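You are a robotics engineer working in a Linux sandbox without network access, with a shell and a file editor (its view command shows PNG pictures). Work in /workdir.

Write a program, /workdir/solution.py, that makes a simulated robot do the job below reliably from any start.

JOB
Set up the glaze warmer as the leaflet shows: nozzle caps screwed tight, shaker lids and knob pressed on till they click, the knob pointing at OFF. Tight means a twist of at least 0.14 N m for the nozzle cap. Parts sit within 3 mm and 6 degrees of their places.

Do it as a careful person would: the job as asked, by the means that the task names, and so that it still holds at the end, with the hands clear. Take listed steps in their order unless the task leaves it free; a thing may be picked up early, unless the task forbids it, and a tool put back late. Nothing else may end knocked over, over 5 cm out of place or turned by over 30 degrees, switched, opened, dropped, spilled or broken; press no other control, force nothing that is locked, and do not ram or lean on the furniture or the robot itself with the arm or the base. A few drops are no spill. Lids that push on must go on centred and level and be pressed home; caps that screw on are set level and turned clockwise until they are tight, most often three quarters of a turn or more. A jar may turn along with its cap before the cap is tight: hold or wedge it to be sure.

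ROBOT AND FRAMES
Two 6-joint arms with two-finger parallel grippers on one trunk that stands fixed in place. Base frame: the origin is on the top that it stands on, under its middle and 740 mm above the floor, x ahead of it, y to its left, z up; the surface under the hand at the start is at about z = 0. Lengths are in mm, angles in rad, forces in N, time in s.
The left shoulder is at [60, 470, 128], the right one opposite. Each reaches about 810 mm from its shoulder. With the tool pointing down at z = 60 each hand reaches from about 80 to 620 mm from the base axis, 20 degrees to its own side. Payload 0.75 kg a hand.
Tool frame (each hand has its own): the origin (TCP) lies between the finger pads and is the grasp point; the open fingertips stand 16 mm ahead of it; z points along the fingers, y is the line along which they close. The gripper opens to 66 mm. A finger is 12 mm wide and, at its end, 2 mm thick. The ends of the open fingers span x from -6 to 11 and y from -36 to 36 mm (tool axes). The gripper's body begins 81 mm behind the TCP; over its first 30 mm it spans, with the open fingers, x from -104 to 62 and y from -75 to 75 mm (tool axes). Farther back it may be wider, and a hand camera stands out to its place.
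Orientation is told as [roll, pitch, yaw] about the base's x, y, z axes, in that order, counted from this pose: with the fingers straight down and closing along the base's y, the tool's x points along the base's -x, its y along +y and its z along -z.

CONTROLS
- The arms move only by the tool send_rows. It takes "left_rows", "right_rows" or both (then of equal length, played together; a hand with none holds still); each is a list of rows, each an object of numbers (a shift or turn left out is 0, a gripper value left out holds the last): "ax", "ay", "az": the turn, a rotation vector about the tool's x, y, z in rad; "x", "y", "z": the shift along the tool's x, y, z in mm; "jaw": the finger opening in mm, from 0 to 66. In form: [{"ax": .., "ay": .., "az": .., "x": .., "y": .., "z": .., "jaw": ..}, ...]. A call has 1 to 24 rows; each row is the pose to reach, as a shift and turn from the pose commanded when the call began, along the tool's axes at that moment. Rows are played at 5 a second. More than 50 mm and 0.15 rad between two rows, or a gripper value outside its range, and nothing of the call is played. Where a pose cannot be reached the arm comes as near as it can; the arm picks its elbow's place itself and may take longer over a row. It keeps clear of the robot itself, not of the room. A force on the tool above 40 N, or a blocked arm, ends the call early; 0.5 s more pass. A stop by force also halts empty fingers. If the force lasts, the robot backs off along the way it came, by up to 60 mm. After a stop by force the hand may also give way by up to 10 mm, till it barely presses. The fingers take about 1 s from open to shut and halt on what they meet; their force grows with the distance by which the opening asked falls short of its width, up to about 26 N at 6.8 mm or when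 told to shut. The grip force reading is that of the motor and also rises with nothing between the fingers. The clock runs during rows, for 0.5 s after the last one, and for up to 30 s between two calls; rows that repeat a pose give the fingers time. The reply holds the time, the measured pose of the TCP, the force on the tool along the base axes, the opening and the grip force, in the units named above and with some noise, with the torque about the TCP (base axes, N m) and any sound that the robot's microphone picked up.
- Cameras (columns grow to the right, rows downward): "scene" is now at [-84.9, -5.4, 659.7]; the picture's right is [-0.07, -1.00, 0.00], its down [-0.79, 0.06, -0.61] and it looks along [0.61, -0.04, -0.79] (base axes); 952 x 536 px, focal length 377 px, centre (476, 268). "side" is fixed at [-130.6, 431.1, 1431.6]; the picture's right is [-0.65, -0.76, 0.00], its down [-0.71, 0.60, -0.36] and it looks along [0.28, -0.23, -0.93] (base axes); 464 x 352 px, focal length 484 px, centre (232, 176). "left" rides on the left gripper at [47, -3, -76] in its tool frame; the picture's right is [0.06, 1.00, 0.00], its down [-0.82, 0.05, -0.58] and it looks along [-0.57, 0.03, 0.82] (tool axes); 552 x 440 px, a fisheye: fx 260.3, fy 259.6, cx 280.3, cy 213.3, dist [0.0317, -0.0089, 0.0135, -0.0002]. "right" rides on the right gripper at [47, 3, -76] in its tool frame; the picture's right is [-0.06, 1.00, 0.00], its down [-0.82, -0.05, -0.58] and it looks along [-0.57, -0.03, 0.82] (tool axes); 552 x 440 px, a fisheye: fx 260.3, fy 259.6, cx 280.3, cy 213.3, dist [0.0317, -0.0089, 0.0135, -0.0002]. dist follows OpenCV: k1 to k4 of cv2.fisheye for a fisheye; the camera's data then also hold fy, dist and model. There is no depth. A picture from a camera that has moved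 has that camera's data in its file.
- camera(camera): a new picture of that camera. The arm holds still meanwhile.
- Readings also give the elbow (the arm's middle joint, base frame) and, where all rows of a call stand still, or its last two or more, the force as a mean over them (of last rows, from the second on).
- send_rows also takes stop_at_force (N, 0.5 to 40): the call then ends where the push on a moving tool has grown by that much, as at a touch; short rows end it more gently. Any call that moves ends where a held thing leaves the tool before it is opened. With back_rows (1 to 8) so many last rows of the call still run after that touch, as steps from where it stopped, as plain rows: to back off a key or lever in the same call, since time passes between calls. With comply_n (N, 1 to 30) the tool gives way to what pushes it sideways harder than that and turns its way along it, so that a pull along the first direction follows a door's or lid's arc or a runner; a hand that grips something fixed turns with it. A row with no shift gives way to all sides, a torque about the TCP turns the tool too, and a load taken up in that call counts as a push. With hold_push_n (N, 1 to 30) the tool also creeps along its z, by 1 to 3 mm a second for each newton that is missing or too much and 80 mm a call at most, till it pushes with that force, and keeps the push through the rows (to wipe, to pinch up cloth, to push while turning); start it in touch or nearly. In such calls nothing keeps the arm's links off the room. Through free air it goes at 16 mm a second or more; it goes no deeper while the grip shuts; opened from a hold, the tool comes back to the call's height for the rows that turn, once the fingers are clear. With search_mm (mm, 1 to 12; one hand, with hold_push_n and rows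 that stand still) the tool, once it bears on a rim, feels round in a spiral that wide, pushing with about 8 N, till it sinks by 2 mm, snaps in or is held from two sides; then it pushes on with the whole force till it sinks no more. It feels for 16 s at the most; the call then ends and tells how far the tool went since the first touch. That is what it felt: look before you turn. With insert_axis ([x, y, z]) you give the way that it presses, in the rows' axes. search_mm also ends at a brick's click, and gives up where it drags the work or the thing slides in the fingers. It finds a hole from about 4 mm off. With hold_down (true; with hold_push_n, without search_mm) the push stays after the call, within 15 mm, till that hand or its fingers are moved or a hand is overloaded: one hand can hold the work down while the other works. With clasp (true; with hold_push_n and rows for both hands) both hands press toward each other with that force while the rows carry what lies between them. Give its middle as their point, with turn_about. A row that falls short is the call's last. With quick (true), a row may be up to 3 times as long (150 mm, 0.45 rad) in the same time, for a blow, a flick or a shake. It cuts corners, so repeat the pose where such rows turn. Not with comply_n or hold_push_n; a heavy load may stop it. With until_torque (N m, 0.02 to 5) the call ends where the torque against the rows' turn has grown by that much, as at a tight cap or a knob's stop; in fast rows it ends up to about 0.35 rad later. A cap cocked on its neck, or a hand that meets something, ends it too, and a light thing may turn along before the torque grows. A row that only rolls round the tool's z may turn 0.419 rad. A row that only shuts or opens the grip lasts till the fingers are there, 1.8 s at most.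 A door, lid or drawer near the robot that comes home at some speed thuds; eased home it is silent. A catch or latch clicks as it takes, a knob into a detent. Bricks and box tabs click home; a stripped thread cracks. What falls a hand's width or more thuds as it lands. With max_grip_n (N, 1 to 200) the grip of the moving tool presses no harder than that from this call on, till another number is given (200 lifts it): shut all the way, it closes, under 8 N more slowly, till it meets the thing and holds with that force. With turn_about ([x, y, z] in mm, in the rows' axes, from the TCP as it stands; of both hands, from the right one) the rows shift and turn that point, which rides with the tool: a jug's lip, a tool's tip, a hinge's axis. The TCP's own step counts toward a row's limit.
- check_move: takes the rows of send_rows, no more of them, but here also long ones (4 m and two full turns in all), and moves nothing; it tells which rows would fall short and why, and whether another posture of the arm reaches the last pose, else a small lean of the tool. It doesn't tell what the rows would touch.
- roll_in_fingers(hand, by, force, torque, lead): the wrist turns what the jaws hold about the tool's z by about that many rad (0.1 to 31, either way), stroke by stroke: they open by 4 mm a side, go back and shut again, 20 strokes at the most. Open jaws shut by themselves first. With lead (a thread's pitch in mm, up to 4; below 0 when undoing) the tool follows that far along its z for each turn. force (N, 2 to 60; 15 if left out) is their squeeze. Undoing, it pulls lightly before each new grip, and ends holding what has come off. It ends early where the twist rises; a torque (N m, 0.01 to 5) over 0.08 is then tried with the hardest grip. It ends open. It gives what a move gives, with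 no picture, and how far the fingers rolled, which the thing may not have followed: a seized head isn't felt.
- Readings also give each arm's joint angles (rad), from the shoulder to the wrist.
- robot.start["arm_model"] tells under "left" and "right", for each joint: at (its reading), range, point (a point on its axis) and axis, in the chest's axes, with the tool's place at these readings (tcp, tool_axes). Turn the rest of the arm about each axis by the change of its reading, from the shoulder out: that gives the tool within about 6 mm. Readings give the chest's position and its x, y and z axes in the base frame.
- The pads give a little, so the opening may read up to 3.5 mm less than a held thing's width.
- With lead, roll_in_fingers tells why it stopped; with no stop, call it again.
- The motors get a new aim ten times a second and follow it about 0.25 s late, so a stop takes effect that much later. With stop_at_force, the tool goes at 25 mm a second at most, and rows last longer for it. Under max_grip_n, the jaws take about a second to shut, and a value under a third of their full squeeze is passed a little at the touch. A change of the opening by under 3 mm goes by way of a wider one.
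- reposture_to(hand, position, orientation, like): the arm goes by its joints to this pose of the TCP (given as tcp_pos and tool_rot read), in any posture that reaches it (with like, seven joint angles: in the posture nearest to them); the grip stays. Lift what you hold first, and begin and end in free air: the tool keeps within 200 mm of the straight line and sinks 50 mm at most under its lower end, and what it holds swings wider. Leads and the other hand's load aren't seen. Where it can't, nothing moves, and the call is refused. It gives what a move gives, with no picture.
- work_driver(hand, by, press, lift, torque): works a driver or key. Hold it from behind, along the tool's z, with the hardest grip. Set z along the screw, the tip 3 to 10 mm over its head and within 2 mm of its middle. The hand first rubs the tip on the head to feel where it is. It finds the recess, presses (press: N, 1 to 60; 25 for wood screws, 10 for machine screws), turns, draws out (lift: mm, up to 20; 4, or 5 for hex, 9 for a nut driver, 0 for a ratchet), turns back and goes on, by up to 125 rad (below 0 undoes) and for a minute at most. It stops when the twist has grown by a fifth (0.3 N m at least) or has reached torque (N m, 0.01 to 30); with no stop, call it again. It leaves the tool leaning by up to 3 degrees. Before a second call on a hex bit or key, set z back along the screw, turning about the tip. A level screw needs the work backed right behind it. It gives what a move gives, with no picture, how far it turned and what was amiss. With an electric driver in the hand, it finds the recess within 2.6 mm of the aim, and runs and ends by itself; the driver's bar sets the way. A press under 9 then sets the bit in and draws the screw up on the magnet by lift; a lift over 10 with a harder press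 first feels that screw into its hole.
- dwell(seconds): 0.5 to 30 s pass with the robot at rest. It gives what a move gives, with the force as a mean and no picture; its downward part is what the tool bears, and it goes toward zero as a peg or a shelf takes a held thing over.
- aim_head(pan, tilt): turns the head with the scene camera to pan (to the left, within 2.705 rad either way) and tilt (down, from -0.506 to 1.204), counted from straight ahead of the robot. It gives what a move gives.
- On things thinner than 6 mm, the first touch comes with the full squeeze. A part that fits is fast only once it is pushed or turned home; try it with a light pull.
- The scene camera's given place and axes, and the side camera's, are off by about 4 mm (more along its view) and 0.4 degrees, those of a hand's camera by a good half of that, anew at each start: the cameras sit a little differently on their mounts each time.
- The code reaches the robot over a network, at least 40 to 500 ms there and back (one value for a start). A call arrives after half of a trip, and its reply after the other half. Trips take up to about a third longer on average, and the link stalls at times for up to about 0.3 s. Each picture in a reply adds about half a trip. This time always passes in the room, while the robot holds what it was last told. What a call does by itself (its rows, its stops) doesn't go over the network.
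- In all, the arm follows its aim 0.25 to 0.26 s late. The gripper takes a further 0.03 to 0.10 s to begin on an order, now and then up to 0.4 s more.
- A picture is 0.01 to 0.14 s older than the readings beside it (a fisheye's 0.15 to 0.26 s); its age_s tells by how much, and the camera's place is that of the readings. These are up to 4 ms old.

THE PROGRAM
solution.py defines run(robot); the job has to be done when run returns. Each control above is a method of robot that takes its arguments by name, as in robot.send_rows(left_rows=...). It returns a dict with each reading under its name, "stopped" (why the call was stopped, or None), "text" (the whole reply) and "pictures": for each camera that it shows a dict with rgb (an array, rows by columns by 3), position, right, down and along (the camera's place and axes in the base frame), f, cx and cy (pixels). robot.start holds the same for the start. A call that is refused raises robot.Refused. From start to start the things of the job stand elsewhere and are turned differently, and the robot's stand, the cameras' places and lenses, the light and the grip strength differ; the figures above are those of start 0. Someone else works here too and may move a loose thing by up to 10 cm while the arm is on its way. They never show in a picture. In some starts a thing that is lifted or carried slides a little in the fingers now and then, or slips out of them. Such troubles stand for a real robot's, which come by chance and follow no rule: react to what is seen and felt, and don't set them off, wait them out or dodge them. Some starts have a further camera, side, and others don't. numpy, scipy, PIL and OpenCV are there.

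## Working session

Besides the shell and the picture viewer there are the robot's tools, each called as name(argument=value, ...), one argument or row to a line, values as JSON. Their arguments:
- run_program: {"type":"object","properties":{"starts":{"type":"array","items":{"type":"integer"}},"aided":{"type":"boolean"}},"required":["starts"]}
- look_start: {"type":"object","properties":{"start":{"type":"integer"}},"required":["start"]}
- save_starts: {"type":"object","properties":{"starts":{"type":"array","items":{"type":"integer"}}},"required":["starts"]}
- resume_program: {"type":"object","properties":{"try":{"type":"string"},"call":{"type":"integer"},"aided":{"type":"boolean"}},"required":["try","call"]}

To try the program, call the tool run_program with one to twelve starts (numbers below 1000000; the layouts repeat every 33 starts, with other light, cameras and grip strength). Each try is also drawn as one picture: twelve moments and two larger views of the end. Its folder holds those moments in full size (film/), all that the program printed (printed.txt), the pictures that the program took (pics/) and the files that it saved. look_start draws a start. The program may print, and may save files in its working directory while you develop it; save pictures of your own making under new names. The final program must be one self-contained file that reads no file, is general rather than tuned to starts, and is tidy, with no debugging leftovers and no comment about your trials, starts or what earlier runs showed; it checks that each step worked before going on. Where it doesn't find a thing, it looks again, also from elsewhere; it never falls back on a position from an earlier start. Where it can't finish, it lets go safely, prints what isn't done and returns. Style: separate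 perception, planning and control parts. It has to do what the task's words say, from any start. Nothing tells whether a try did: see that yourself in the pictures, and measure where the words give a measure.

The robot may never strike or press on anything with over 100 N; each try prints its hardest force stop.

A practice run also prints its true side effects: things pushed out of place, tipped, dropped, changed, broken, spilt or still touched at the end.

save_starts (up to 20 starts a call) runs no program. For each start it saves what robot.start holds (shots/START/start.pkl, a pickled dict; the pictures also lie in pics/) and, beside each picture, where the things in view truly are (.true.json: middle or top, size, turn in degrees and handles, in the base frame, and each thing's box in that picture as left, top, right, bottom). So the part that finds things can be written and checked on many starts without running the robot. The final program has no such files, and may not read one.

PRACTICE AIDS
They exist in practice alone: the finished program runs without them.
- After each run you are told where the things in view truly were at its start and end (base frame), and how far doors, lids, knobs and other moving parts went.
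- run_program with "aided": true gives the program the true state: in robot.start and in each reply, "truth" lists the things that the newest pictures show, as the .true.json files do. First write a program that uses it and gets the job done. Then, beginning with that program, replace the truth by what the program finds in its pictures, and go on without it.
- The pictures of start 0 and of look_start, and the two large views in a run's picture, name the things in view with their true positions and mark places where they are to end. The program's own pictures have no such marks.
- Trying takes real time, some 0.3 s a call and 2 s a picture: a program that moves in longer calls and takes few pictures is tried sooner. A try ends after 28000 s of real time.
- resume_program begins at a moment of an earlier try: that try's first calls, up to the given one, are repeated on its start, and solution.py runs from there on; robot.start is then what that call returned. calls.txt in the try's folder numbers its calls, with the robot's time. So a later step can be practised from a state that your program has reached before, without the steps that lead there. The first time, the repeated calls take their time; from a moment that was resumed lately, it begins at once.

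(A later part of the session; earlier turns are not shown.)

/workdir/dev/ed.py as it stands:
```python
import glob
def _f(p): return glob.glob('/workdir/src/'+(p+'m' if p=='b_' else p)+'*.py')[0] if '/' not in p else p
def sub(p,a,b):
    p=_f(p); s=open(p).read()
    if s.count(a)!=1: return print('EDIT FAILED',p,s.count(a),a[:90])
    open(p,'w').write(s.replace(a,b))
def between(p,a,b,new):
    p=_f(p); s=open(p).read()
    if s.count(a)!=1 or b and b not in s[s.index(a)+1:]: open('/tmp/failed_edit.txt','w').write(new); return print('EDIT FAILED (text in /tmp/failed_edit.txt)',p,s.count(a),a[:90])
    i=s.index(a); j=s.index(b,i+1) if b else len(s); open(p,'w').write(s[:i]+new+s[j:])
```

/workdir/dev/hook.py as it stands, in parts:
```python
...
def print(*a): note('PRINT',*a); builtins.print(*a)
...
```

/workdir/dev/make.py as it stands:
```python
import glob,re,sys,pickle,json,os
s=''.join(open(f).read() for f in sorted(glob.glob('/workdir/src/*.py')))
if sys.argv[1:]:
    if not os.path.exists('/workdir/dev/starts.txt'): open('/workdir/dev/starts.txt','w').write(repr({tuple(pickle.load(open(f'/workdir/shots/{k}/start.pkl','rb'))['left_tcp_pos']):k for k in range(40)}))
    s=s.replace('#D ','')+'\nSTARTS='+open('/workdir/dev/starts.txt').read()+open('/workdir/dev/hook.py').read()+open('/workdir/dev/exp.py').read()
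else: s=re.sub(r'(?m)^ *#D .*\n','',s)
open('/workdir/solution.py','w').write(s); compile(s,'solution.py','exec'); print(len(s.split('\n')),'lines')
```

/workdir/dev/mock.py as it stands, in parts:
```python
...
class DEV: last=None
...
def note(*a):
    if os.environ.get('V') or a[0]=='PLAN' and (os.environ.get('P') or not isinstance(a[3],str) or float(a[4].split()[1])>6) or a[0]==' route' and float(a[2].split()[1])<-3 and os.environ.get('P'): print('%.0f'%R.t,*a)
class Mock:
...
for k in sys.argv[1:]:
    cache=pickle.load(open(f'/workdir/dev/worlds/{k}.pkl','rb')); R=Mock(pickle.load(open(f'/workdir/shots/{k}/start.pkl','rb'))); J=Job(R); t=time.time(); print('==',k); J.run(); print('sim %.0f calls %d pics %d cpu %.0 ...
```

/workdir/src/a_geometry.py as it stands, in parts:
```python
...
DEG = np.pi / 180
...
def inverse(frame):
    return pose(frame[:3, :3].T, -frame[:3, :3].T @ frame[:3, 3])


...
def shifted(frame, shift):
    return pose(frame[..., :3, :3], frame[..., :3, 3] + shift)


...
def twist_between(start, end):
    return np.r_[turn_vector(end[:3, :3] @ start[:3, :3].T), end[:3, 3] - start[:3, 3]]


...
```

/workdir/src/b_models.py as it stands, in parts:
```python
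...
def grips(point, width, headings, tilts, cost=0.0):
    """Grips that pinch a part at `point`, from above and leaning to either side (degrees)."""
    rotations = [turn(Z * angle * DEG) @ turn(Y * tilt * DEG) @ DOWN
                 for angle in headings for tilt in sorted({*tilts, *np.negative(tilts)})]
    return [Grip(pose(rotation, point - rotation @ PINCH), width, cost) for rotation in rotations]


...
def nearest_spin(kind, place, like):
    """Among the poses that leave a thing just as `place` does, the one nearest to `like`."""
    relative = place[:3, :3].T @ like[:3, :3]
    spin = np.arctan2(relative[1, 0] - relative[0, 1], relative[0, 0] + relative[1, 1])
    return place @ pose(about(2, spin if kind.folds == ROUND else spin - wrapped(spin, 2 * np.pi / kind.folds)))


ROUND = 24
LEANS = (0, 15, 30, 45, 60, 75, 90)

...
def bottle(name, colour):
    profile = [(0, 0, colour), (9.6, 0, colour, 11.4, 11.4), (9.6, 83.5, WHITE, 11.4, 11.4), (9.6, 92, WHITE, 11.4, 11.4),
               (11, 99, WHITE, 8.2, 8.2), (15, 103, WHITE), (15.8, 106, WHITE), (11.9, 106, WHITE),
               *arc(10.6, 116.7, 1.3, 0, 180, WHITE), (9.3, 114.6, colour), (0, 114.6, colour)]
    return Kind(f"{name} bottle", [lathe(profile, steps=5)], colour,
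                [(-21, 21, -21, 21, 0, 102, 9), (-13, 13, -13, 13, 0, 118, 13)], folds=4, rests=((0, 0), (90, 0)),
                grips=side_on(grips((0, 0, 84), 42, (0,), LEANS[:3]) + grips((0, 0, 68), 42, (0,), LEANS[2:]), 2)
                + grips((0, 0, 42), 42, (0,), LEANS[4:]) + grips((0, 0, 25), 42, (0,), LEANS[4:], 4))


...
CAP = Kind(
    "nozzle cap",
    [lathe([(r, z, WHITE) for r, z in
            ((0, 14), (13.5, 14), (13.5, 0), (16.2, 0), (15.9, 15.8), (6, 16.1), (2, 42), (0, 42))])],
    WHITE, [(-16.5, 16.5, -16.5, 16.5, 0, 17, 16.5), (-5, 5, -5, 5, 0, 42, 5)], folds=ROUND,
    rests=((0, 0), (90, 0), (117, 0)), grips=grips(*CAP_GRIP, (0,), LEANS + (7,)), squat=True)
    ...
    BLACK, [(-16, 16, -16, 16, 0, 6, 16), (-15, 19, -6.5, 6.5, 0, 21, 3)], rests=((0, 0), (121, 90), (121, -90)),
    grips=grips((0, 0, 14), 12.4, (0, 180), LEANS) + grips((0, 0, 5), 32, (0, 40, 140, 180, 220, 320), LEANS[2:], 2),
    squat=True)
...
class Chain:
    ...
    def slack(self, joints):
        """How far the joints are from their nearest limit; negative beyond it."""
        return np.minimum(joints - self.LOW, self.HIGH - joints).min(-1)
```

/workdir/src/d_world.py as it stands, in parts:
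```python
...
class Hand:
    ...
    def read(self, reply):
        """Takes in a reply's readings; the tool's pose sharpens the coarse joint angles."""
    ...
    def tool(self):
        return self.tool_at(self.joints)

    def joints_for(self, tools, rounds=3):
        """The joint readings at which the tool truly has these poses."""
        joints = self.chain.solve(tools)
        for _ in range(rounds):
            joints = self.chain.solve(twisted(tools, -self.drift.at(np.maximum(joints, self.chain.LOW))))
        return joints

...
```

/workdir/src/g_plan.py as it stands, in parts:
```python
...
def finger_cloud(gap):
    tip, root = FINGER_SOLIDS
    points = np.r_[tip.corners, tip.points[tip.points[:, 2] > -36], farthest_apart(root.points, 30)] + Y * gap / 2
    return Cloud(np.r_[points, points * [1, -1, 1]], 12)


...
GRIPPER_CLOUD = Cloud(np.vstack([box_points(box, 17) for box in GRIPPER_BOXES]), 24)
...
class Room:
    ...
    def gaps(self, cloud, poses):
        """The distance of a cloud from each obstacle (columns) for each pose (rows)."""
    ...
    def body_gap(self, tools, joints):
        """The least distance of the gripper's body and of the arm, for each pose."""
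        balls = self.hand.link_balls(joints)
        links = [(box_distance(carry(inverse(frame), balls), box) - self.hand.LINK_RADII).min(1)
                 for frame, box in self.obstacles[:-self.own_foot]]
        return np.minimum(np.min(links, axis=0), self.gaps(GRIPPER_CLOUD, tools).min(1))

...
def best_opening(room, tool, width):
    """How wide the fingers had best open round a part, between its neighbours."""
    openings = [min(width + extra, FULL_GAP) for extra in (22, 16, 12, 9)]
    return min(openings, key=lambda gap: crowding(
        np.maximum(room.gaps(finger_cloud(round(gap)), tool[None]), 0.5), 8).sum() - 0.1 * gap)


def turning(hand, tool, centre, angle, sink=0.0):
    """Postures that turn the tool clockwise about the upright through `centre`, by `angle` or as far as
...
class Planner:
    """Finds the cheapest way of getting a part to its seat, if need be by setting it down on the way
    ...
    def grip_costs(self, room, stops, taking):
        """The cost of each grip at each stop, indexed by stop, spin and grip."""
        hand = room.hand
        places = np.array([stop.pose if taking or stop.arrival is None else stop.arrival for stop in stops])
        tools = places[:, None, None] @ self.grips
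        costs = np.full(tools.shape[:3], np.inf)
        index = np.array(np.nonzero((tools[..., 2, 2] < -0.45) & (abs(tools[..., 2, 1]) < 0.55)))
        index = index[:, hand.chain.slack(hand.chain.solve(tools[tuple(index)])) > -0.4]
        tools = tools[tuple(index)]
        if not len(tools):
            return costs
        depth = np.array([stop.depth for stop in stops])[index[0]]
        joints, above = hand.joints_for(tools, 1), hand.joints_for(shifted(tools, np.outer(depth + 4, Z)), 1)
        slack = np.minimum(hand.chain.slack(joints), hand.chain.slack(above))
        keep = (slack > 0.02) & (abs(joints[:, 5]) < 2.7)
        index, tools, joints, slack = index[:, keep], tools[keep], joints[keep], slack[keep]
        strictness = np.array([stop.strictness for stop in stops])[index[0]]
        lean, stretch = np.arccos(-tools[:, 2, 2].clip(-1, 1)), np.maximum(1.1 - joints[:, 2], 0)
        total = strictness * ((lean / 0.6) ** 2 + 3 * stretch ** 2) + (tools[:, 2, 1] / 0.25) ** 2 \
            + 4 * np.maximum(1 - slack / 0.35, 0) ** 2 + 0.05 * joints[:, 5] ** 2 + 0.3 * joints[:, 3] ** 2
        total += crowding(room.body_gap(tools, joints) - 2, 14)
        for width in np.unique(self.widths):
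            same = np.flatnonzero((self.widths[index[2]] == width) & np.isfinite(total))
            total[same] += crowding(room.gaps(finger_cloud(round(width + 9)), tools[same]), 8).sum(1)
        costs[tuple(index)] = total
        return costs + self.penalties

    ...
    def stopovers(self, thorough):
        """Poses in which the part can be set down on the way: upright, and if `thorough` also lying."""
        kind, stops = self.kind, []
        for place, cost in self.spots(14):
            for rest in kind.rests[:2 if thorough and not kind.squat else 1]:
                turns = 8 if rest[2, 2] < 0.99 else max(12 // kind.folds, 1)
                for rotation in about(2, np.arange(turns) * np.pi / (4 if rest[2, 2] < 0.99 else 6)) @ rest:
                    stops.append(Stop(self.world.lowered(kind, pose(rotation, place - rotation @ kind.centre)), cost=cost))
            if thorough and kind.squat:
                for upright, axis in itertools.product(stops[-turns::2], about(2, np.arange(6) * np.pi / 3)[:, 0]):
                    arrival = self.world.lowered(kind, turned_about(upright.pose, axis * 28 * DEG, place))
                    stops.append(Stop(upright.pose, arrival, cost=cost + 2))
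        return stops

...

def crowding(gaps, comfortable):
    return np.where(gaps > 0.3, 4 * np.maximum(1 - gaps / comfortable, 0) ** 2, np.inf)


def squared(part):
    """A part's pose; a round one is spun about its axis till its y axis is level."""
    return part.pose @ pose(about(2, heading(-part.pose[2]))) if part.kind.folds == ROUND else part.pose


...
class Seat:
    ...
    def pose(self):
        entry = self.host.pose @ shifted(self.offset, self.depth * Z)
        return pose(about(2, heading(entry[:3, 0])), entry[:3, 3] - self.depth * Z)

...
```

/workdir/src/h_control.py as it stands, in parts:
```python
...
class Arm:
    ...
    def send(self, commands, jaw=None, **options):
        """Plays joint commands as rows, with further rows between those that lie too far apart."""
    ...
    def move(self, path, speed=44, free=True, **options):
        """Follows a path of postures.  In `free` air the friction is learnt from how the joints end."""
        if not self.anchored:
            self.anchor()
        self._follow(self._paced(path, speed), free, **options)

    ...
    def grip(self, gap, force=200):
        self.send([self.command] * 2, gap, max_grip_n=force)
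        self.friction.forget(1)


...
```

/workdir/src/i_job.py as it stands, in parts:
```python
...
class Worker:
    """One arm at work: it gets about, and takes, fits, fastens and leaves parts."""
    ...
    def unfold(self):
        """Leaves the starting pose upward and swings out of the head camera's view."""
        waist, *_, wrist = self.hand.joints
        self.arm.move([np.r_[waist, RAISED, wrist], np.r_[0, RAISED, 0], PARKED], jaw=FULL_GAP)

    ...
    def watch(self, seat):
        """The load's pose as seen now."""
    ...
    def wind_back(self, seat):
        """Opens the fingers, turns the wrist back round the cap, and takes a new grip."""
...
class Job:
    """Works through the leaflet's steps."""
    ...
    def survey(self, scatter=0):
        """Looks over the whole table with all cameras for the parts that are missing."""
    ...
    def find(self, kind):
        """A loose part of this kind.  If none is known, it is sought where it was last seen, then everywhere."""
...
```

View /workdir/v/a.png

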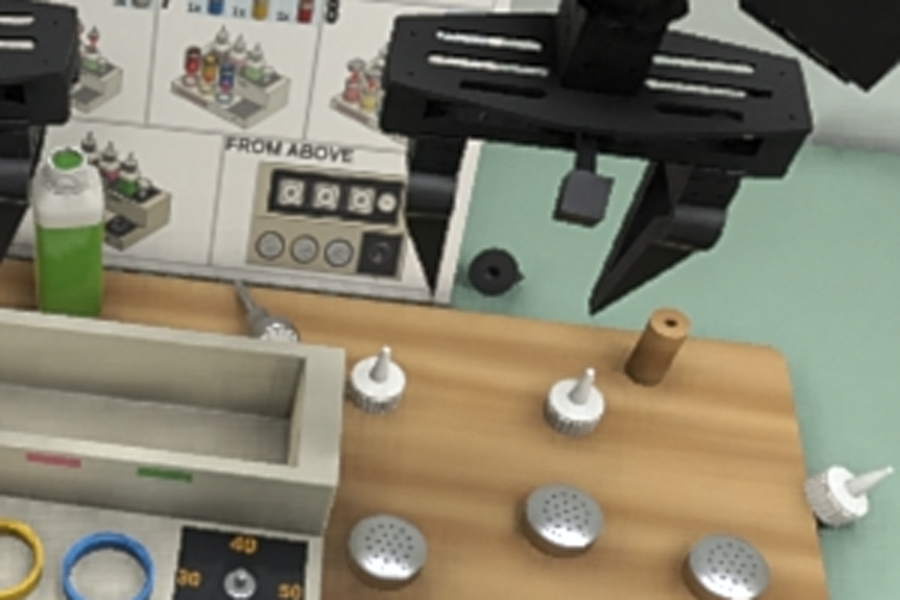

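```bash
cd /workdir && export OMP_NUM_THREADS=1; cat > /tmp/e.py <<'E'
import sys; sys.path.insert(0,'/workdir/dev')
from ed import *
sub('b_','''LEANS) + grips((0, 0, 5), 32, (0, 40, 140, 180, 220, 320), LEANS[2:], 2),''','''LEANS[:6]) + grips((1, 0, 7), 34, (90, 270), LEANS[3:] + (150,), 2)
    + grips((0, 0, 6), 32.3, (60, 120, 240, 300), LEANS[4:] + (150,), 2),''')
sub('b_','LEANS = (0, 15, 30, 45, 60, 75, 90)','LEANS = (0, 15, 30, 45, 60, 75, 90, 110, 130)')
sub('g_','axis * 28 * DEG','axis * 35 * DEG')
E
python3 /tmp/e.py; cat > dev/exp.py <<'E'
def wanted(seat): return True
def screw(s,seat):
    hand,arm,place=s.hand,s.arm,seat.pose; h=hand.name; total=0; fine='straw' in seat.label
    def st(tag): note(' TURN',tag,'%.2f'%total,'lag %.1f'%((arm.command-hand.joints)[5]*1e3*hand.chain.sense),'twist %.2f'%hand.twist,'gap',hand.gap,DEV.last[h+'_gripper_force'])
    force=Worker.CAP_SQUEEZE={6:8,19:12,0:17,28:200}[DEV.start]
    arm.grip(0,force); extra=0
    for i in range(60):
        small=fine and total>8.2
        cap=s.watch(seat) if not small or i%5==0 or extra else hand.tool@hand.hold
        upright=shifted(nearest_spin(CAP,place,cap),(cap[2,3]-place[2,3])*Z)
        path,angle=turning(hand,upright@inverse(hand.hold),place[:3,3],1.4,sink=2)
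        if angle<0.2: s.wind_back(seat); st('regrip'); continue
        if small: path,angle=turning(hand,upright@inverse(hand.hold),place[:3,3],.15,sink=1.5)
        q=hand.tool
        try: arm.move(path,speed=30,free=False,**({} if fine else {'until_torque':0.12 if 'choc' in seat.label else 0.22})); stop=None
        except Setback as e: stop=str(e)
        total+=-twist_between(q,hand.tool)[2]; st(stop)
        if stop and not fine or total>8.2 and (hand.twist>.17 or extra): extra+=1
        if extra>=(6 if fine else 2) or total>15: break
    arm.send([arm.command]*5); st('rest'); s.watch(seat)
Worker.screw=screw
E
(P=1 timeout 550 python3 dev/mock.py 28 > /tmp/m1.txt 2>&1 &  timeout 550 python3 dev/mock.py 12 22 31 > /tmp/m2.txt 2>&1; wait); tail -6 /tmp/m1.txt; cat /tmp/m2.txt | cut -c1-120; python3 dev/make.py dev
```

```text
there is no way to bring the heat knob
there is no way to bring the heat knob
there is no way to bring the heat knob
there is no way to bring the heat knob
Not done: heat knob
sim 777 calls 259 pics 157 cpu 137
== 12
198 PLAN pandan bottle left [490.0 461.0  21.0] cost 16.9 lean 20 20 [124.5 671.6  21.1]
225 PLAN pandan bottle left [490.0 440.0   0.0] cost 9.0 lean 45 45 [490.0 520.0  21.0]
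369 PLAN nozzle cap right final cost 8.2 lean 30 30 [ 306.3 -182.5   33.2]
685 PLAN shaker lid left final cost 7.3 lean 30 30 [ 245.8 -155.0   20.1]
738 PLAN heat knob right [149.4 -79.0  12.0] cost 7.3 lean 30 30 [ 492.3 -127.7   10.6]
The glaze warmer is set up.
sim 806 calls 268 pics 163 cpu 48
== 22
106 PLAN thermometer right [ 352.4 -500.0    1.2] cost 7.8 lean 7 13 [ 523.8 -301.2   21.3]
156 PLAN chocolate bottle right [ 270.0 -461.0   21.0] cost 14.0 lean 0 0 [154.3 -59.1  21.0]
177 PLAN chocolate bottle right [110.0 160.0   0.0] cost 8.8 lean 45 45 [ 270.0 -520.0   21.0]
292 PLAN nozzle cap right [130.0   0.0   0.0] cost 8.8 lean 0 0 [ 424.0 -105.0   33.1]
414 PLAN nozzle cap right final cost 7.9 lean 30 30 [ 450.6 -193.3   33.1]
636 PLAN yellow shaker right [110.0 160.0   0.0] cost 9.1 lean 45 45 [ 172.5 -196.2   19.9]
697 PLAN blue shaker right [110.0 160.0   0.0] cost 9.2 lean 45 45 [ 167.3 -264.8   19.9]
758 PLAN shaker lid right [130.0   0.0   0.0] cost 10.8 lean 0 0 [ 338.0 -122.9   20.1]
813 PLAN shaker lid right final cost 7.5 lean 30 30 [ 348.6 -200.7   20.1]
The glaze warmer is set up.
sim 901 calls 303 pics 179 cpu 52
== 31
109 PLAN thermometer right final cost 12.6 lean 29 60 [ 525.4 -227.1   17.2]
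there is no way to bring the pandan bottle
there is no way to bring the pandan bottle
there is no way to bring the pandan bottle
there is no way to bring the pandan bottle
there is no way to bring the pandan bottle
206 PLAN nozzle cap right final cost 8.1 lean 30 30 [ 426.0 -180.4   33.1]
482 PLAN shaker lid right final cost 7.6 lean 30 30 [ 348.0 -180.3   20.1]
Not done: pandan bottle, cap of the pandan bottle
sim 588 calls 198 pics 126 cpu 54
2626 lines
```

```bash
cd /workdir && export OMP_NUM_THREADS=1; cat > dev/why.py <<'E'
"""python3 dev/why.py layout seat-index: why a part can't be taken"""
import sys; k,idx=map(int,sys.argv[1:3]); sys.argv=sys.argv[:1]
exec(open('/workdir/dev/mock.py').read())
cache=pickle.load(open(f'/workdir/dev/worlds/{k}.pkl','rb')); R=Mock(pickle.load(open(f'/workdir/shots/{k}/start.pkl','rb'))); J=Job(R)
for w in J.workers.values(): w.unfold()
J.survey()
W=J.world; print(W.warmer.pose[:3,3],W.leaflet.pose[:3,3])
for s in J.seats[:idx]:
    p=J.find(s.kind); p.pose=s.pose; p.seated=True
p=J.find(J.seats[idx].kind); print(p.pose[:3,2]*10,p.centre); P=Planner(W,p)
for room in P.rooms:
    tools=(squared(p)@P.grips).reshape(-1,4,4); ok=(tools[:,2,2]<-.45)&(abs(tools[:,2,1])<.55)&(room.hand.chain.slack(room.hand.joints_for(tools))>-.3); tools=tools[ok]
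    if not ok.any(): continue
    q=room.hand.joints_for(tools); w=np.tile(P.widths,len(P.grips))[ok]; g=P.grips.reshape(-1,4,4)[ok]
    fg=np.array([room.gaps(finger_cloud(round(w+9)),t[None])[0] for w,t in zip(w,tools)])
    print(np.c_[q*10,room.body_gap(tools,q),room.gaps(GRIPPER_CLOUD,tools).argmin(1),fg.min(1),fg.argmin(1),np.arccos(-tools[:,2,2])/DEG,tools[:,2,1]*10,g[:,2,3],np.arccos(-g[:,2,2])/DEG].round().astype(int))
E
python3 dev/why.py 28 15; python3 dev/why.py 31 5
```

```text
[324.7  77.7  -0.0] [543.2  78.6  -0.0]
[ 7.8 -3.5 -5.2] [ 570.8 -162.6   10.8]
[[  7   8  11  -5  11  13  15  12  -9  12  29   0  -1 150]
 [  6  10   7  -1  14  10 -13  12  -8  12   9   0   3 130]
 [  5  12   0   2  18   9 -26  12 -10  12  11   0   7 110]
 [  5  12   0   2  18 -22 -24  12 -12  12  11   0   0 110]
 [  6   9   8  -1  14 -21  -7  12 -11  12   9   0  -3 130]
 [  7   8  11  -5  11 -18  14   6  -9  12  29   0  -4 150]
 [  7  11   6  -6  15   8 -20  12 -13  12  35  -4  -2 150]
 [  7   7  14  -6   6  19  12   7  -3   0  35   4  -2 150]
 [  5   7  13   1   7  12   6   7  -2   0  26   4   2 130]
 [  4   8  11   5  10   8   6   7  -2   0  29   4   6 110]
 [  3  10   8   7  14   7  15   7  -3   0  42   4  10  90]
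 [  3  14   1   9  18   9 -16   0  -3   0  54   4  12  75]
 [  8  10   7  -6  15 -23  -1  12 -15  12  35   4  -5 150]
 [  3  14   1   9  18 -23  11   0  -3   0  54  -4   5  75]
 [  3  10   8   7  14 -24  13   7  -3   0  42  -4   2  90]
 [  4   8  12   5  10 -23   8   7  -2   0  29  -4  -1 110]
 [  5   7  13   1   7 -19   7   7  -2   0  26  -4  -4 130]
 [  7   7  14  -6   6 -12  12   7  -3   0  35  -4  -5 150]]
[325.6  24.2  -0.0] [544.2  24.8  -0.0]
[10.0  0.4  0.0] [624.6 275.1  21.0]
[[  3  12   1   0  17 -28 -36  12 -13  12   0   0  64  90]
 [  4   8  11  -2  10 -26 -21  12 -14  12  20   0  61 110]
 [  4   6  15  -7   5 -21   4  12 -14  12  40   0  58 130]
 [  3  10   7   0  15 -28 -29  12 -14  12   0   0  38  90]
 [  4   7  13  -2   9 -26   2  12 -14  12  20   0  35 110]
 [  5   6  16  -8   5 -20  16   3 -11  12  40   0  32 130]
 [  3  12   0   1  20 -27 -36  12 -14  12  15   0  24  75]
 [  4   9   9   0  14 -27 -14  12 -14  12   0   0  21  90]
 [  4   6  14  -2   9 -26  17  12 -10  12  20   0  18 110]
 [  5   5  17  -8   4 -19  15   3  -7  12  40   0  15 130]
 [  4   6  15  -7   5  10   1  12 -14  12  40   0  64 130]
 [  4   8  11  -2  10   5 -26  12 -14  12  20   0  68 110]
 [  3  12   1   0  17   4 -35  12 -13  12   0   0  72  90]
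 [  5   6  16  -8   5  11  11  12  -8  12  40   0  38 130]
 [  4   7  12  -2   9   5  -3  12 -11  12  20   0  42 110]
 [  3  10   6   0  15   4 -36  12 -14  12   0   0  46  90]
 [  5   5  17  -8   5  12  23  12  -4  12  40   0  21 130]
 [  4   6  13  -2   9   6   8  12  -6  12  20   0  25 110]
 [  4   9   8   0  14   4 -21  12 -14  12   0   0  29  90]
 [  3  12   0   1  20   4 -36  12 -13  12  15   0  31  75]]
```

View /workdir/shots/31/pics/000_scene.png

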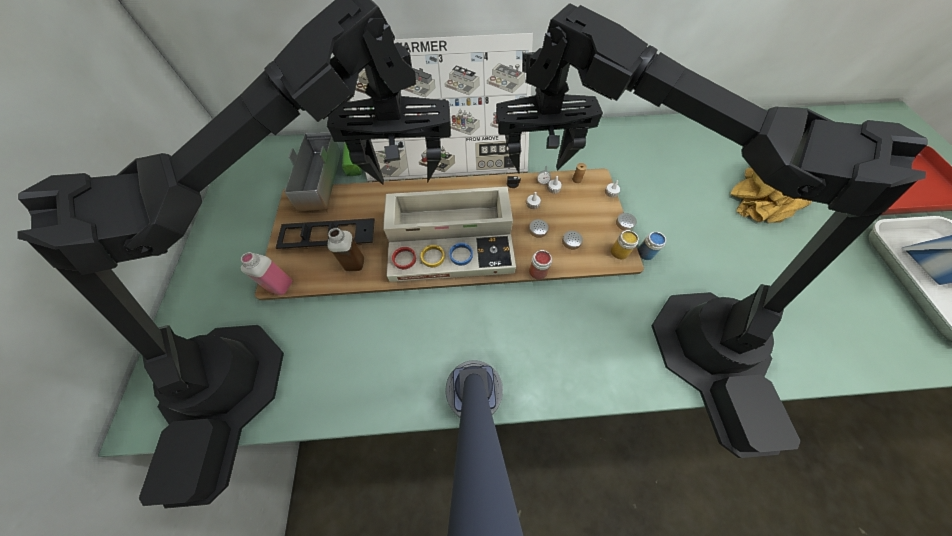

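```bash
cd /workdir && export OMP_NUM_THREADS=1; cat > /tmp/e.py <<'E'
import sys; sys.path.insert(0,'/workdir/dev')
from ed import *
sub('b_','''LEANS[:6]) + grips((1, 0, 7), 34, (90, 270), LEANS[3:] + (150,), 2)
    + grips((0, 0, 6), 32.3, (60, 120, 240, 300), LEANS[4:] + (150,), 2),''','''LEANS[:6])
    + grips((0.5, 0, 6), 33.5, (55, 72, 90, 108, 125, -55, -72, -90, -108, -125), LEANS[4:] + (150,), 2),''')
sub('b_','grips((0, 0, 25), 42, (0,), LEANS[4:], 4))','grips((0, 0, 25), 42, (0,), LEANS[4:], 4)\n                + grips((0, 0, 11), 42, (0,), LEANS[6:], 8))')
sub('g_','''    return np.where(gaps > 0.3, 4 * np.maximum(1 - gaps / comfortable, 0) ** 2, np.inf)''','''    """The cost of coming so close; an overlap by up to `brush` just nudges a thing aside."""
    return np.where(gaps > -brush, 4 * np.maximum(1 - gaps / comfortable, 0) ** 2 + 3 * np.maximum(-gaps, 0), np.inf)''')
sub('g_','def crowding(gaps, comfortable):','def crowding(gaps, comfortable, brush=0.0):')
sub('g_','tools[same]), 8).sum(1)','tools[same]), 8, 5).sum(1)')
sub('g_','''crowding(
        np.maximum(room.gaps(finger_cloud(round(gap)), tool[None]), 0.5), 8).sum() - 0.1 * gap)''','''crowding(room.gaps(finger_cloud(round(gap)), tool[None]), 8, np.inf).sum() - 0.1 * gap)''')
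E
python3 /tmp/e.py; (timeout 550 python3 dev/mock.py 28 13 > /tmp/m1.txt 2>&1 &  timeout 550 python3 dev/mock.py 31 7 > /tmp/m2.txt 2>&1; wait); cat /tmp/m1.txt /tmp/m2.txt | grep -v "nozzle\|lid" | cut -c1-120; python3 dev/make.py dev
```

```text
== 28
107 PLAN thermometer right final cost 10.7 lean 22 60 [498.1  -5.5  21.7]
574 PLAN yellow shaker right [110.0 240.0   0.0] cost 9.1 lean 45 45 [ 157.7 -190.8   19.9]
773 PLAN heat knob right [ 270.6 -139.0   12.0] cost 48.4 lean 45 59 [ 570.8 -162.6   10.8]
The glaze warmer is set up.
sim 829 calls 279 pics 167 cpu 52
== 13
566 PLAN yellow shaker right final cost 9.1 lean 45 45 [ 118.3 -232.9   19.9]
603 PLAN blue shaker right final cost 13.9 lean 47 45 [ 122.2 -329.8   20.0]
717 PLAN heat knob right [ 291.0 -140.6   12.0] cost 8.8 lean 18 45 [ 490.7 -179.0   15.8]
The glaze warmer is set up.
sim 770 calls 255 pics 159 cpu 34
== 31
109 PLAN thermometer right final cost 12.6 lean 29 60 [ 525.4 -227.1   17.2]
206 PLAN pandan bottle left [169.0 240.0  21.0] cost 37.8 lean 40 40 [624.6 275.1  21.0]
232 PLAN pandan bottle left [ 110.0 -240.0    0.0] cost 9.9 lean 45 45 [110.0 240.0  21.0]
The glaze warmer is set up.
sim 785 calls 258 pics 159 cpu 32
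== 7
166 PLAN strawberry bottle left [  68.3 -161.7   21.0] cost 18.7 lean 15 15 [183.6 269.6  33.1]
187 PLAN strawberry bottle left [430.0 340.0  12.0] cost 11.0 lean 30 60 [ 110.0 -120.0   21.0]
642 PLAN blue shaker right [ 390.0 -400.0    0.0] cost 11.8 lean 33 60 [ 103.2 -320.0   19.7]
The glaze warmer is set up.
sim 816 calls 271 pics 167 cpu 36
2627 lines
```

run_program(
  starts=[6,19,0,28],
  aided=true,
)

```text
start 6: the program ran to its end; ended at 1159 s after 697 calls; force stops 6, the hardest at 40 N; side effects: none; picture: runs/008_start6/film.png
truly, at the start (base frame, mm): water insert middle [499.0, 451.0, 55.0], turned -96.0 degrees; well plate middle [370.0, 365.0, 31.0], turned -90.0 degrees; chocolate glaze bottle middle [289.0, 392.0, 71.0], turned -56.0 degrees; strawberry glaze bottle middle [135.0, 336.0, 21.0], turned 91.0 degrees; pandan glaze bottle middle [178.0, 161.0, 59.0], turned -139.0 degrees; red sugar shaker middle [242.0, -131.0, 42.0], turned 20.0 degrees; yellow sugar shaker middle [291.0, -210.0, 42.0], turned 86.0 degrees; blue sugar shaker middle [193.0, -265.0, 30.0], turned 54.0 degrees; dial thermometer middle [551.0, -235.0, 16.0], turned -154.0 degrees; nozzle cap middle [425.0, -125.0, 33.0], turned -90.0 degrees; nozzle cap middle [452.0, -204.0, 33.0], turned 167.0 degrees; nozzle cap middle [441.0, -274.0, 33.0], turned -157.0 degrees; shaker lid middle [351.0, -135.0, 20.0], turned 127.0 degrees; shaker lid middle [347.0, -203.0, 20.0], turned -90.0 degrees; shaker lid middle [319.0, -349.0, 17.0], turned -121.0 degrees; heat knob middle [522.0, -167.0, 23.0], turned -173.0 degrees
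truly, at the end (base frame, mm): water insert middle [369.0, 81.0, 77.0], turned 90.0 degrees; well plate middle [338.0, 99.0, 148.0], turned -139.0 degrees; chocolate glaze bottle middle [109.0, 157.0, 59.0], turned 180.0 degrees; strawberry glaze bottle middle [145.0, 280.0, 59.0], turned 119.0 degrees; pandan glaze bottle middle [266.0, -465.0, 21.0], turned 89.0 degrees; red sugar shaker middle [273.0, 178.0, 74.0], turned 48.0 degrees; yellow sugar shaker middle [272.0, 118.0, 74.0], turned 150.0 degrees; blue sugar shaker middle [273.0, 58.0, 74.0], turned 46.0 degrees; dial thermometer middle [391.0, 10.0, 48.0], turned -13.0 degrees; nozzle cap middle [425.0, -125.0, 33.0], turned -90.0 degrees; nozzle cap middle [452.0, -204.0, 33.0], turned 167.0 degrees; nozzle cap middle [441.0, -274.0, 33.0], turned -157.0 degrees; shaker lid middle [273.0, 58.0, 104.0], turned 154.0 degrees; shaker lid middle [273.0, 178.0, 104.0], turned -56.0 degrees; shaker lid middle [272.0, 118.0, 104.0], turned 46.0 degrees; heat knob middle [280.0, -12.0, 58.0], turned -90.0 degrees
the water insert has slid in the fingers
the fingers missed the thermometer
the thermometer isn't where it was
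the thermometer has slid in the fingers
the thermometer has slid in the fingers
stopped in row 5 (left hand): the force on the tool passed its limit at 40 N (the readings are from after the 
the chocolate bottle has slid in the fingers
the chocolate bottle has slid in the fingers
the chocolate bottle has slid in the fingers
stopped in row 5 (left hand): the force on the tool passed its limit at 40 N (the readings are from after the 
stopped in row 3 (left hand): the held thing left the tool; the commanded pose is now the measured one
stopped in row 7 (left hand): the force on the tool passed its limit at 40 N (the readings are from after the 
stopped in row 6 (left hand): the force on the tool passed its limit at 40 N (the readings are from after the 
stopped in row 4 (left hand): the force on the tool passed its limit at 40 N (the readings are from after the 
stopped in row 6 (left hand): the force on the tool passed its limit at 40 N (the readings are from after the 
the pandan bottle sticks on its way in
the pandan bottle sticks on its way in
the pandan bottle sticks on its way in
the pandan bottle sticks on its way in
the pandan bottle sticks on its way in
Not done: chocolate bottle, strawberry bottle, pandan bottle, cap of the chocolate bottle, cap of the strawberry bottle, cap of the pandan bottle
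real 2372 waiting 2112 calls 695 pics 207 clock 1159.1

start 19: the program ran to its end; ended at 464 s after 273 calls; force stops 3, the hardest at 49 N; side effects: none; picture: runs/008_start19/film.png
truly, at the start (base frame, mm): water insert middle [519.0, 345.0, 55.0], turned -66.0 degrees; well plate middle [370.0, 265.0, 31.0], turned -90.0 degrees; chocolate glaze bottle middle [271.0, 371.0, 71.0], turned -19.0 degrees; strawberry glaze bottle middle [105.0, 225.0, 21.0], turned -131.0 degrees; pandan glaze bottle middle [179.0, 320.0, 59.0], turned -146.0 degrees; red sugar shaker middle [156.0, -284.0, 20.0], turned -89.0 degrees; yellow sugar shaker middle [267.0, -303.0, 42.0], turned -90.0 degrees; blue sugar shaker middle [185.0, -417.0, 30.0], turned 118.0 degrees; dial thermometer middle [564.0, -424.0, 10.0], turned -180.0 degrees; nozzle cap middle [406.0, -209.0, 33.0], turned 15.0 degrees; nozzle cap middle [439.0, -358.0, 33.0], turned -89.0 degrees; nozzle cap middle [403.0, -458.0, 26.0], turned 123.0 degrees; shaker lid middle [288.0, -197.0, 20.0], turned 96.0 degrees; shaker lid middle [347.0, -303.0, 20.0], turned -90.0 degrees; shaker lid middle [330.0, -394.0, 20.0], turned -124.0 degrees; heat knob middle [541.0, -264.0, 17.0], turned 103.0 degrees
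truly, at the end (base frame, mm): water insert middle [366.0, -18.0, 77.0], turned -91.0 degrees; well plate middle [352.0, 492.0, 18.0], turned -121.0 degrees; chocolate glaze bottle middle [271.0, 371.0, 71.0], turned -19.0 degrees; strawberry glaze bottle middle [105.0, 225.0, 21.0], turned -131.0 degrees; pandan glaze bottle middle [179.0, 320.0, 59.0], turned -146.0 degrees; red sugar shaker middle [271.0, 80.0, 74.0], turned 177.0 degrees; yellow sugar shaker middle [270.0, 21.0, 74.0], turned -83.0 degrees; blue sugar shaker middle [270.0, -39.0, 74.0], turned -155.0 degrees; dial thermometer middle [564.0, -424.0, 10.0], turned -180.0 degrees; nozzle cap middle [406.0, -209.0, 33.0], turned 15.0 degrees; nozzle cap middle [439.0, -358.0, 33.0], turned -89.0 degrees; nozzle cap middle [403.0, -458.0, 26.0], turned 123.0 degrees; shaker lid middle [271.0, 80.0, 104.0], turned 106.0 degrees; shaker lid middle [270.0, 21.0, 104.0], turned -167.0 degrees; shaker lid middle [270.0, -39.0, 104.0], turned -46.0 degrees; heat knob middle [277.0, -110.0, 57.0], turned -91.0 degrees
stopped in row 12 (left hand): the held thing left the tool; the commanded pose is now the measured one
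the fingers missed the well plate
the well plate isn't where it was
the well plate has slid in the fingers
stopped in row 6 (left hand): the force on the tool passed its limit at 49 N (the readings are from after the 
stopped in row 8 (left hand): the force on the tool passed its limit at 40 N (the readings are from after the 
stopped in row 5 (right hand): the force on the tool passed its limit at 40 N (the readings are from after the
Not done: well plate, thermometer, chocolate bottle, strawberry bottle, pandan bottle, cap of the chocolate bottle, cap of the strawberry bottle, cap of the pandan bottle
real 926 waiting 789 calls 273 pics 90 clock 464.1

start 0: the program ran to its end; ended at 963 s after 469 calls; force stops 0; side effects: warmer red is still touched; picture: runs/008_start0/film.png
truly, at the start (base frame, mm): water insert middle [461.0, 375.0, 55.0], turned -77.0 degrees; well plate middle [320.0, 315.0, 31.0], turned -90.0 degrees; chocolate glaze bottle middle [411.0, 160.0, 71.0], turned 77.0 degrees; strawberry glaze bottle middle [141.0, 230.0, 59.0], turned 71.0 degrees; pandan glaze bottle middle [134.0, 84.0, 59.0], turned -109.0 degrees; red sugar shaker middle [121.0, -190.0, 20.0], turned 90.0 degrees; yellow sugar shaker middle [107.0, -263.0, 20.0], turned 89.0 degrees; blue sugar shaker middle [148.0, -353.0, 30.0], turned -110.0 degrees; dial thermometer middle [464.0, -387.0, 15.0], turned 0.0 degrees; nozzle cap middle [375.0, -175.0, 33.0], turned -90.0 degrees; nozzle cap middle [375.0, -253.0, 33.0], turned -90.0 degrees; nozzle cap middle [384.0, -442.0, 12.0], turned 133.0 degrees; shaker lid middle [297.0, -175.0, 20.0], turned -90.0 degrees; shaker lid middle [310.0, -245.0, 20.0], turned 115.0 degrees; shaker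 lid middle [258.0, -375.0, 20.0], turned 140.0 degrees; heat knob middle [436.0, -228.0, 23.0], turned 78.0 degrees
truly, at the end (base frame, mm): water insert middle [317.0, 30.0, 77.0], turned -91.0 degrees; well plate middle [317.0, 31.0, 97.0], turned -91.0 degrees; chocolate glaze bottle middle [318.0, 105.0, 97.0], turned -1.0 degrees; strawberry glaze bottle middle [318.0, 45.0, 97.0], turned 88.0 degrees; pandan glaze bottle middle [316.0, -14.0, 97.0], turned 176.0 degrees; red sugar shaker middle [80.0, -54.0, 259.0], turned 73.0 degrees; yellow sugar shaker middle [107.0, -263.0, 20.0], turned 89.0 degrees; blue sugar shaker middle [148.0, -353.0, 30.0], turned -110.0 degrees; dial thermometer middle [316.0, -57.0, 87.0], turned -130.0 degrees; nozzle cap middle [318.0, 105.0, 167.0], turned 92.0 degrees; nozzle cap middle [318.0, 45.0, 165.0], turned -68.0 degrees; nozzle cap middle [316.0, -14.0, 165.0], turned 168.0 degrees; shaker lid middle [297.0, -175.0, 20.0], turned -90.0 degrees; shaker lid middle [310.0, -245.0, 20.0], turned 115.0 degrees; shaker lid middle [258.0, -375.0, 20.0], turned 140.0 degrees; heat knob middle [436.0, -228.0, 23.0], turned 78.0 degrees
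refused: row 1 steps farther than a row can; nothing moved
refused: row 1 steps farther than a row can; nothing moved
refused: row 1 steps farther than a row can; nothing moved
refused: row 1 steps farther than a row can; nothing moved
refused: row 1 steps farther than a row can; nothing moved
refused: row 1 steps farther than a row can; nothing moved
refused: row 1 steps farther than a row can; nothing moved
refused: row 1 steps farther than a row can; nothing moved
refused: row 1 steps farther than a row can; nothing moved
refused: row 1 steps farther than a row can; nothing moved
refused: row 1 steps farther than a row can; nothing moved
refused: row 1 steps farther than a row can; nothing moved
refused: row 1 steps farther than a row can; nothing moved
refused: row 1 steps farther than a row can; nothing moved
refused: row 1 steps farther than a row can; nothing moved
refused: row 1 steps farther than a row can; nothing moved
refused: row 1 steps farther than a row can; nothing moved
refused: row 1 steps farther than a row can; nothing moved
refused: row 1 steps farther than a row can; nothing moved
refused: row 1 steps farther than a row can; nothing moved
refused: row 1 steps farther than a row can; nothing moved
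refused: row 1 steps farther than a row can; nothing moved
refused: row 1 steps farther than a row can; nothing moved
refused: row 1 steps farther than a row can; nothing moved
refused: row 1 steps farther than a row can; nothing moved
refused: row 1 steps farther than a row can; nothing moved
refused: row 1 steps farther than a row can; nothing moved
refused: row 1 steps farther than a row can; nothing moved
refused: row 1 steps farther than a row can; nothing moved
refused: row 1 steps farther than a row can; nothing moved
refused: row 1 steps farther than a row can; nothing moved
refused: row 1 steps farther than a row can; nothing moved
refused: row 1 steps farther than a row can; nothing moved
refused: row 1 steps farther than a row can; nothing moved
refused: row 1 steps farther than a row can; nothing moved
Not done: red shaker, yellow shaker, blue shaker, lid of the red shaker, lid of the yellow shaker, lid of the blue shaker, heat knob
real 2041 waiting 1761 calls 400 pics 135 clock 916.0

start 28: the program ran to its end; ended at 1100 s after 587 calls; force stops 1, the hardest at 40 N; side effects: none; picture: runs/008_start28/film.png
truly, at the start (base frame, mm): water insert middle [488.0, 420.0, 55.0], turned -74.0 degrees; well plate middle [370.0, 365.0, 31.0], turned -90.0 degrees; chocolate glaze bottle middle [249.0, 529.0, 59.0], turned -108.0 degrees; strawberry glaze bottle middle [172.0, 298.0, 59.0], turned -97.0 degrees; pandan glaze bottle middle [501.0, 117.0, 71.0], turned 104.0 degrees; red sugar shaker middle [188.0, -117.0, 30.0], turned -178.0 degrees; yellow sugar shaker middle [157.0, -188.0, 20.0], turned 85.0 degrees; blue sugar shaker middle [265.0, -330.0, 42.0], turned 111.0 degrees; dial thermometer middle [498.0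, -4.0, 22.0], turned -67.0 degrees; nozzle cap middle [451.0, -83.0, 33.0], turned -138.0 degrees; nozzle cap middle [452.0, -202.0, 33.0], turned -89.0 degrees; nozzle cap middle [413.0, -359.0, 26.0], turned 168.0 degrees; shaker lid middle [331.0, -93.0, 20.0], turned -96.0 degrees; shaker lid middle [368.0, -192.0, 20.0], turned 64.0 degrees; shaker lid middle [347.0, -281.0, 20.0], turned -90.0 degrees; heat knob middle [570.0, -161.0, 11.0], turned 157.0 degrees
truly, at the end (base frame, mm): water insert middle [368.0, 79.0, 77.0], turned -91.0 degrees; well plate middle [368.0, 78.0, 97.0], turned -91.0 degrees; chocolate glaze bottle middle [368.0, 153.0, 97.0], turned -91.0 degrees; strawberry glaze bottle middle [368.0, 93.0, 97.0], turned -92.0 degrees; pandan glaze bottle middle [367.0, 34.0, 97.0], turned 86.0 degrees; red sugar shaker middle [272.0, 178.0, 74.0], turned -168.0 degrees; yellow sugar shaker middle [273.0, 118.0, 74.0], turned -56.0 degrees; blue sugar shaker middle [272.0, 57.0, 74.0], turned 135.0 degrees; dial thermometer middle [366.0, -10.0, 87.0], turned 87.0 degrees; nozzle cap middle [368.0, 153.0, 167.0], turned 159.0 degrees; nozzle cap middle [368.0, 93.0, 165.0], turned -27.0 degrees; nozzle cap middle [367.0, 34.0, 165.0], turned -47.0 degrees; shaker lid middle [272.0, 178.0, 104.0], turned -33.0 degrees; shaker lid middle [273.0, 118.0, 104.0], turned -179.0 degrees; shaker lid middle [272.0, 57.0, 104.0], turned -78.0 degrees; heat knob middle [280.0, -13.0, 58.0], turned -91.0 degrees
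the heat knob has slid in the fingers
stopped in row 12 (right hand): the force on the tool passed its limit at 40 N (the readings are from after th
The glaze warmer is set up.
real 2391 waiting 2119 calls 587 pics 192 clock 1099.8
```

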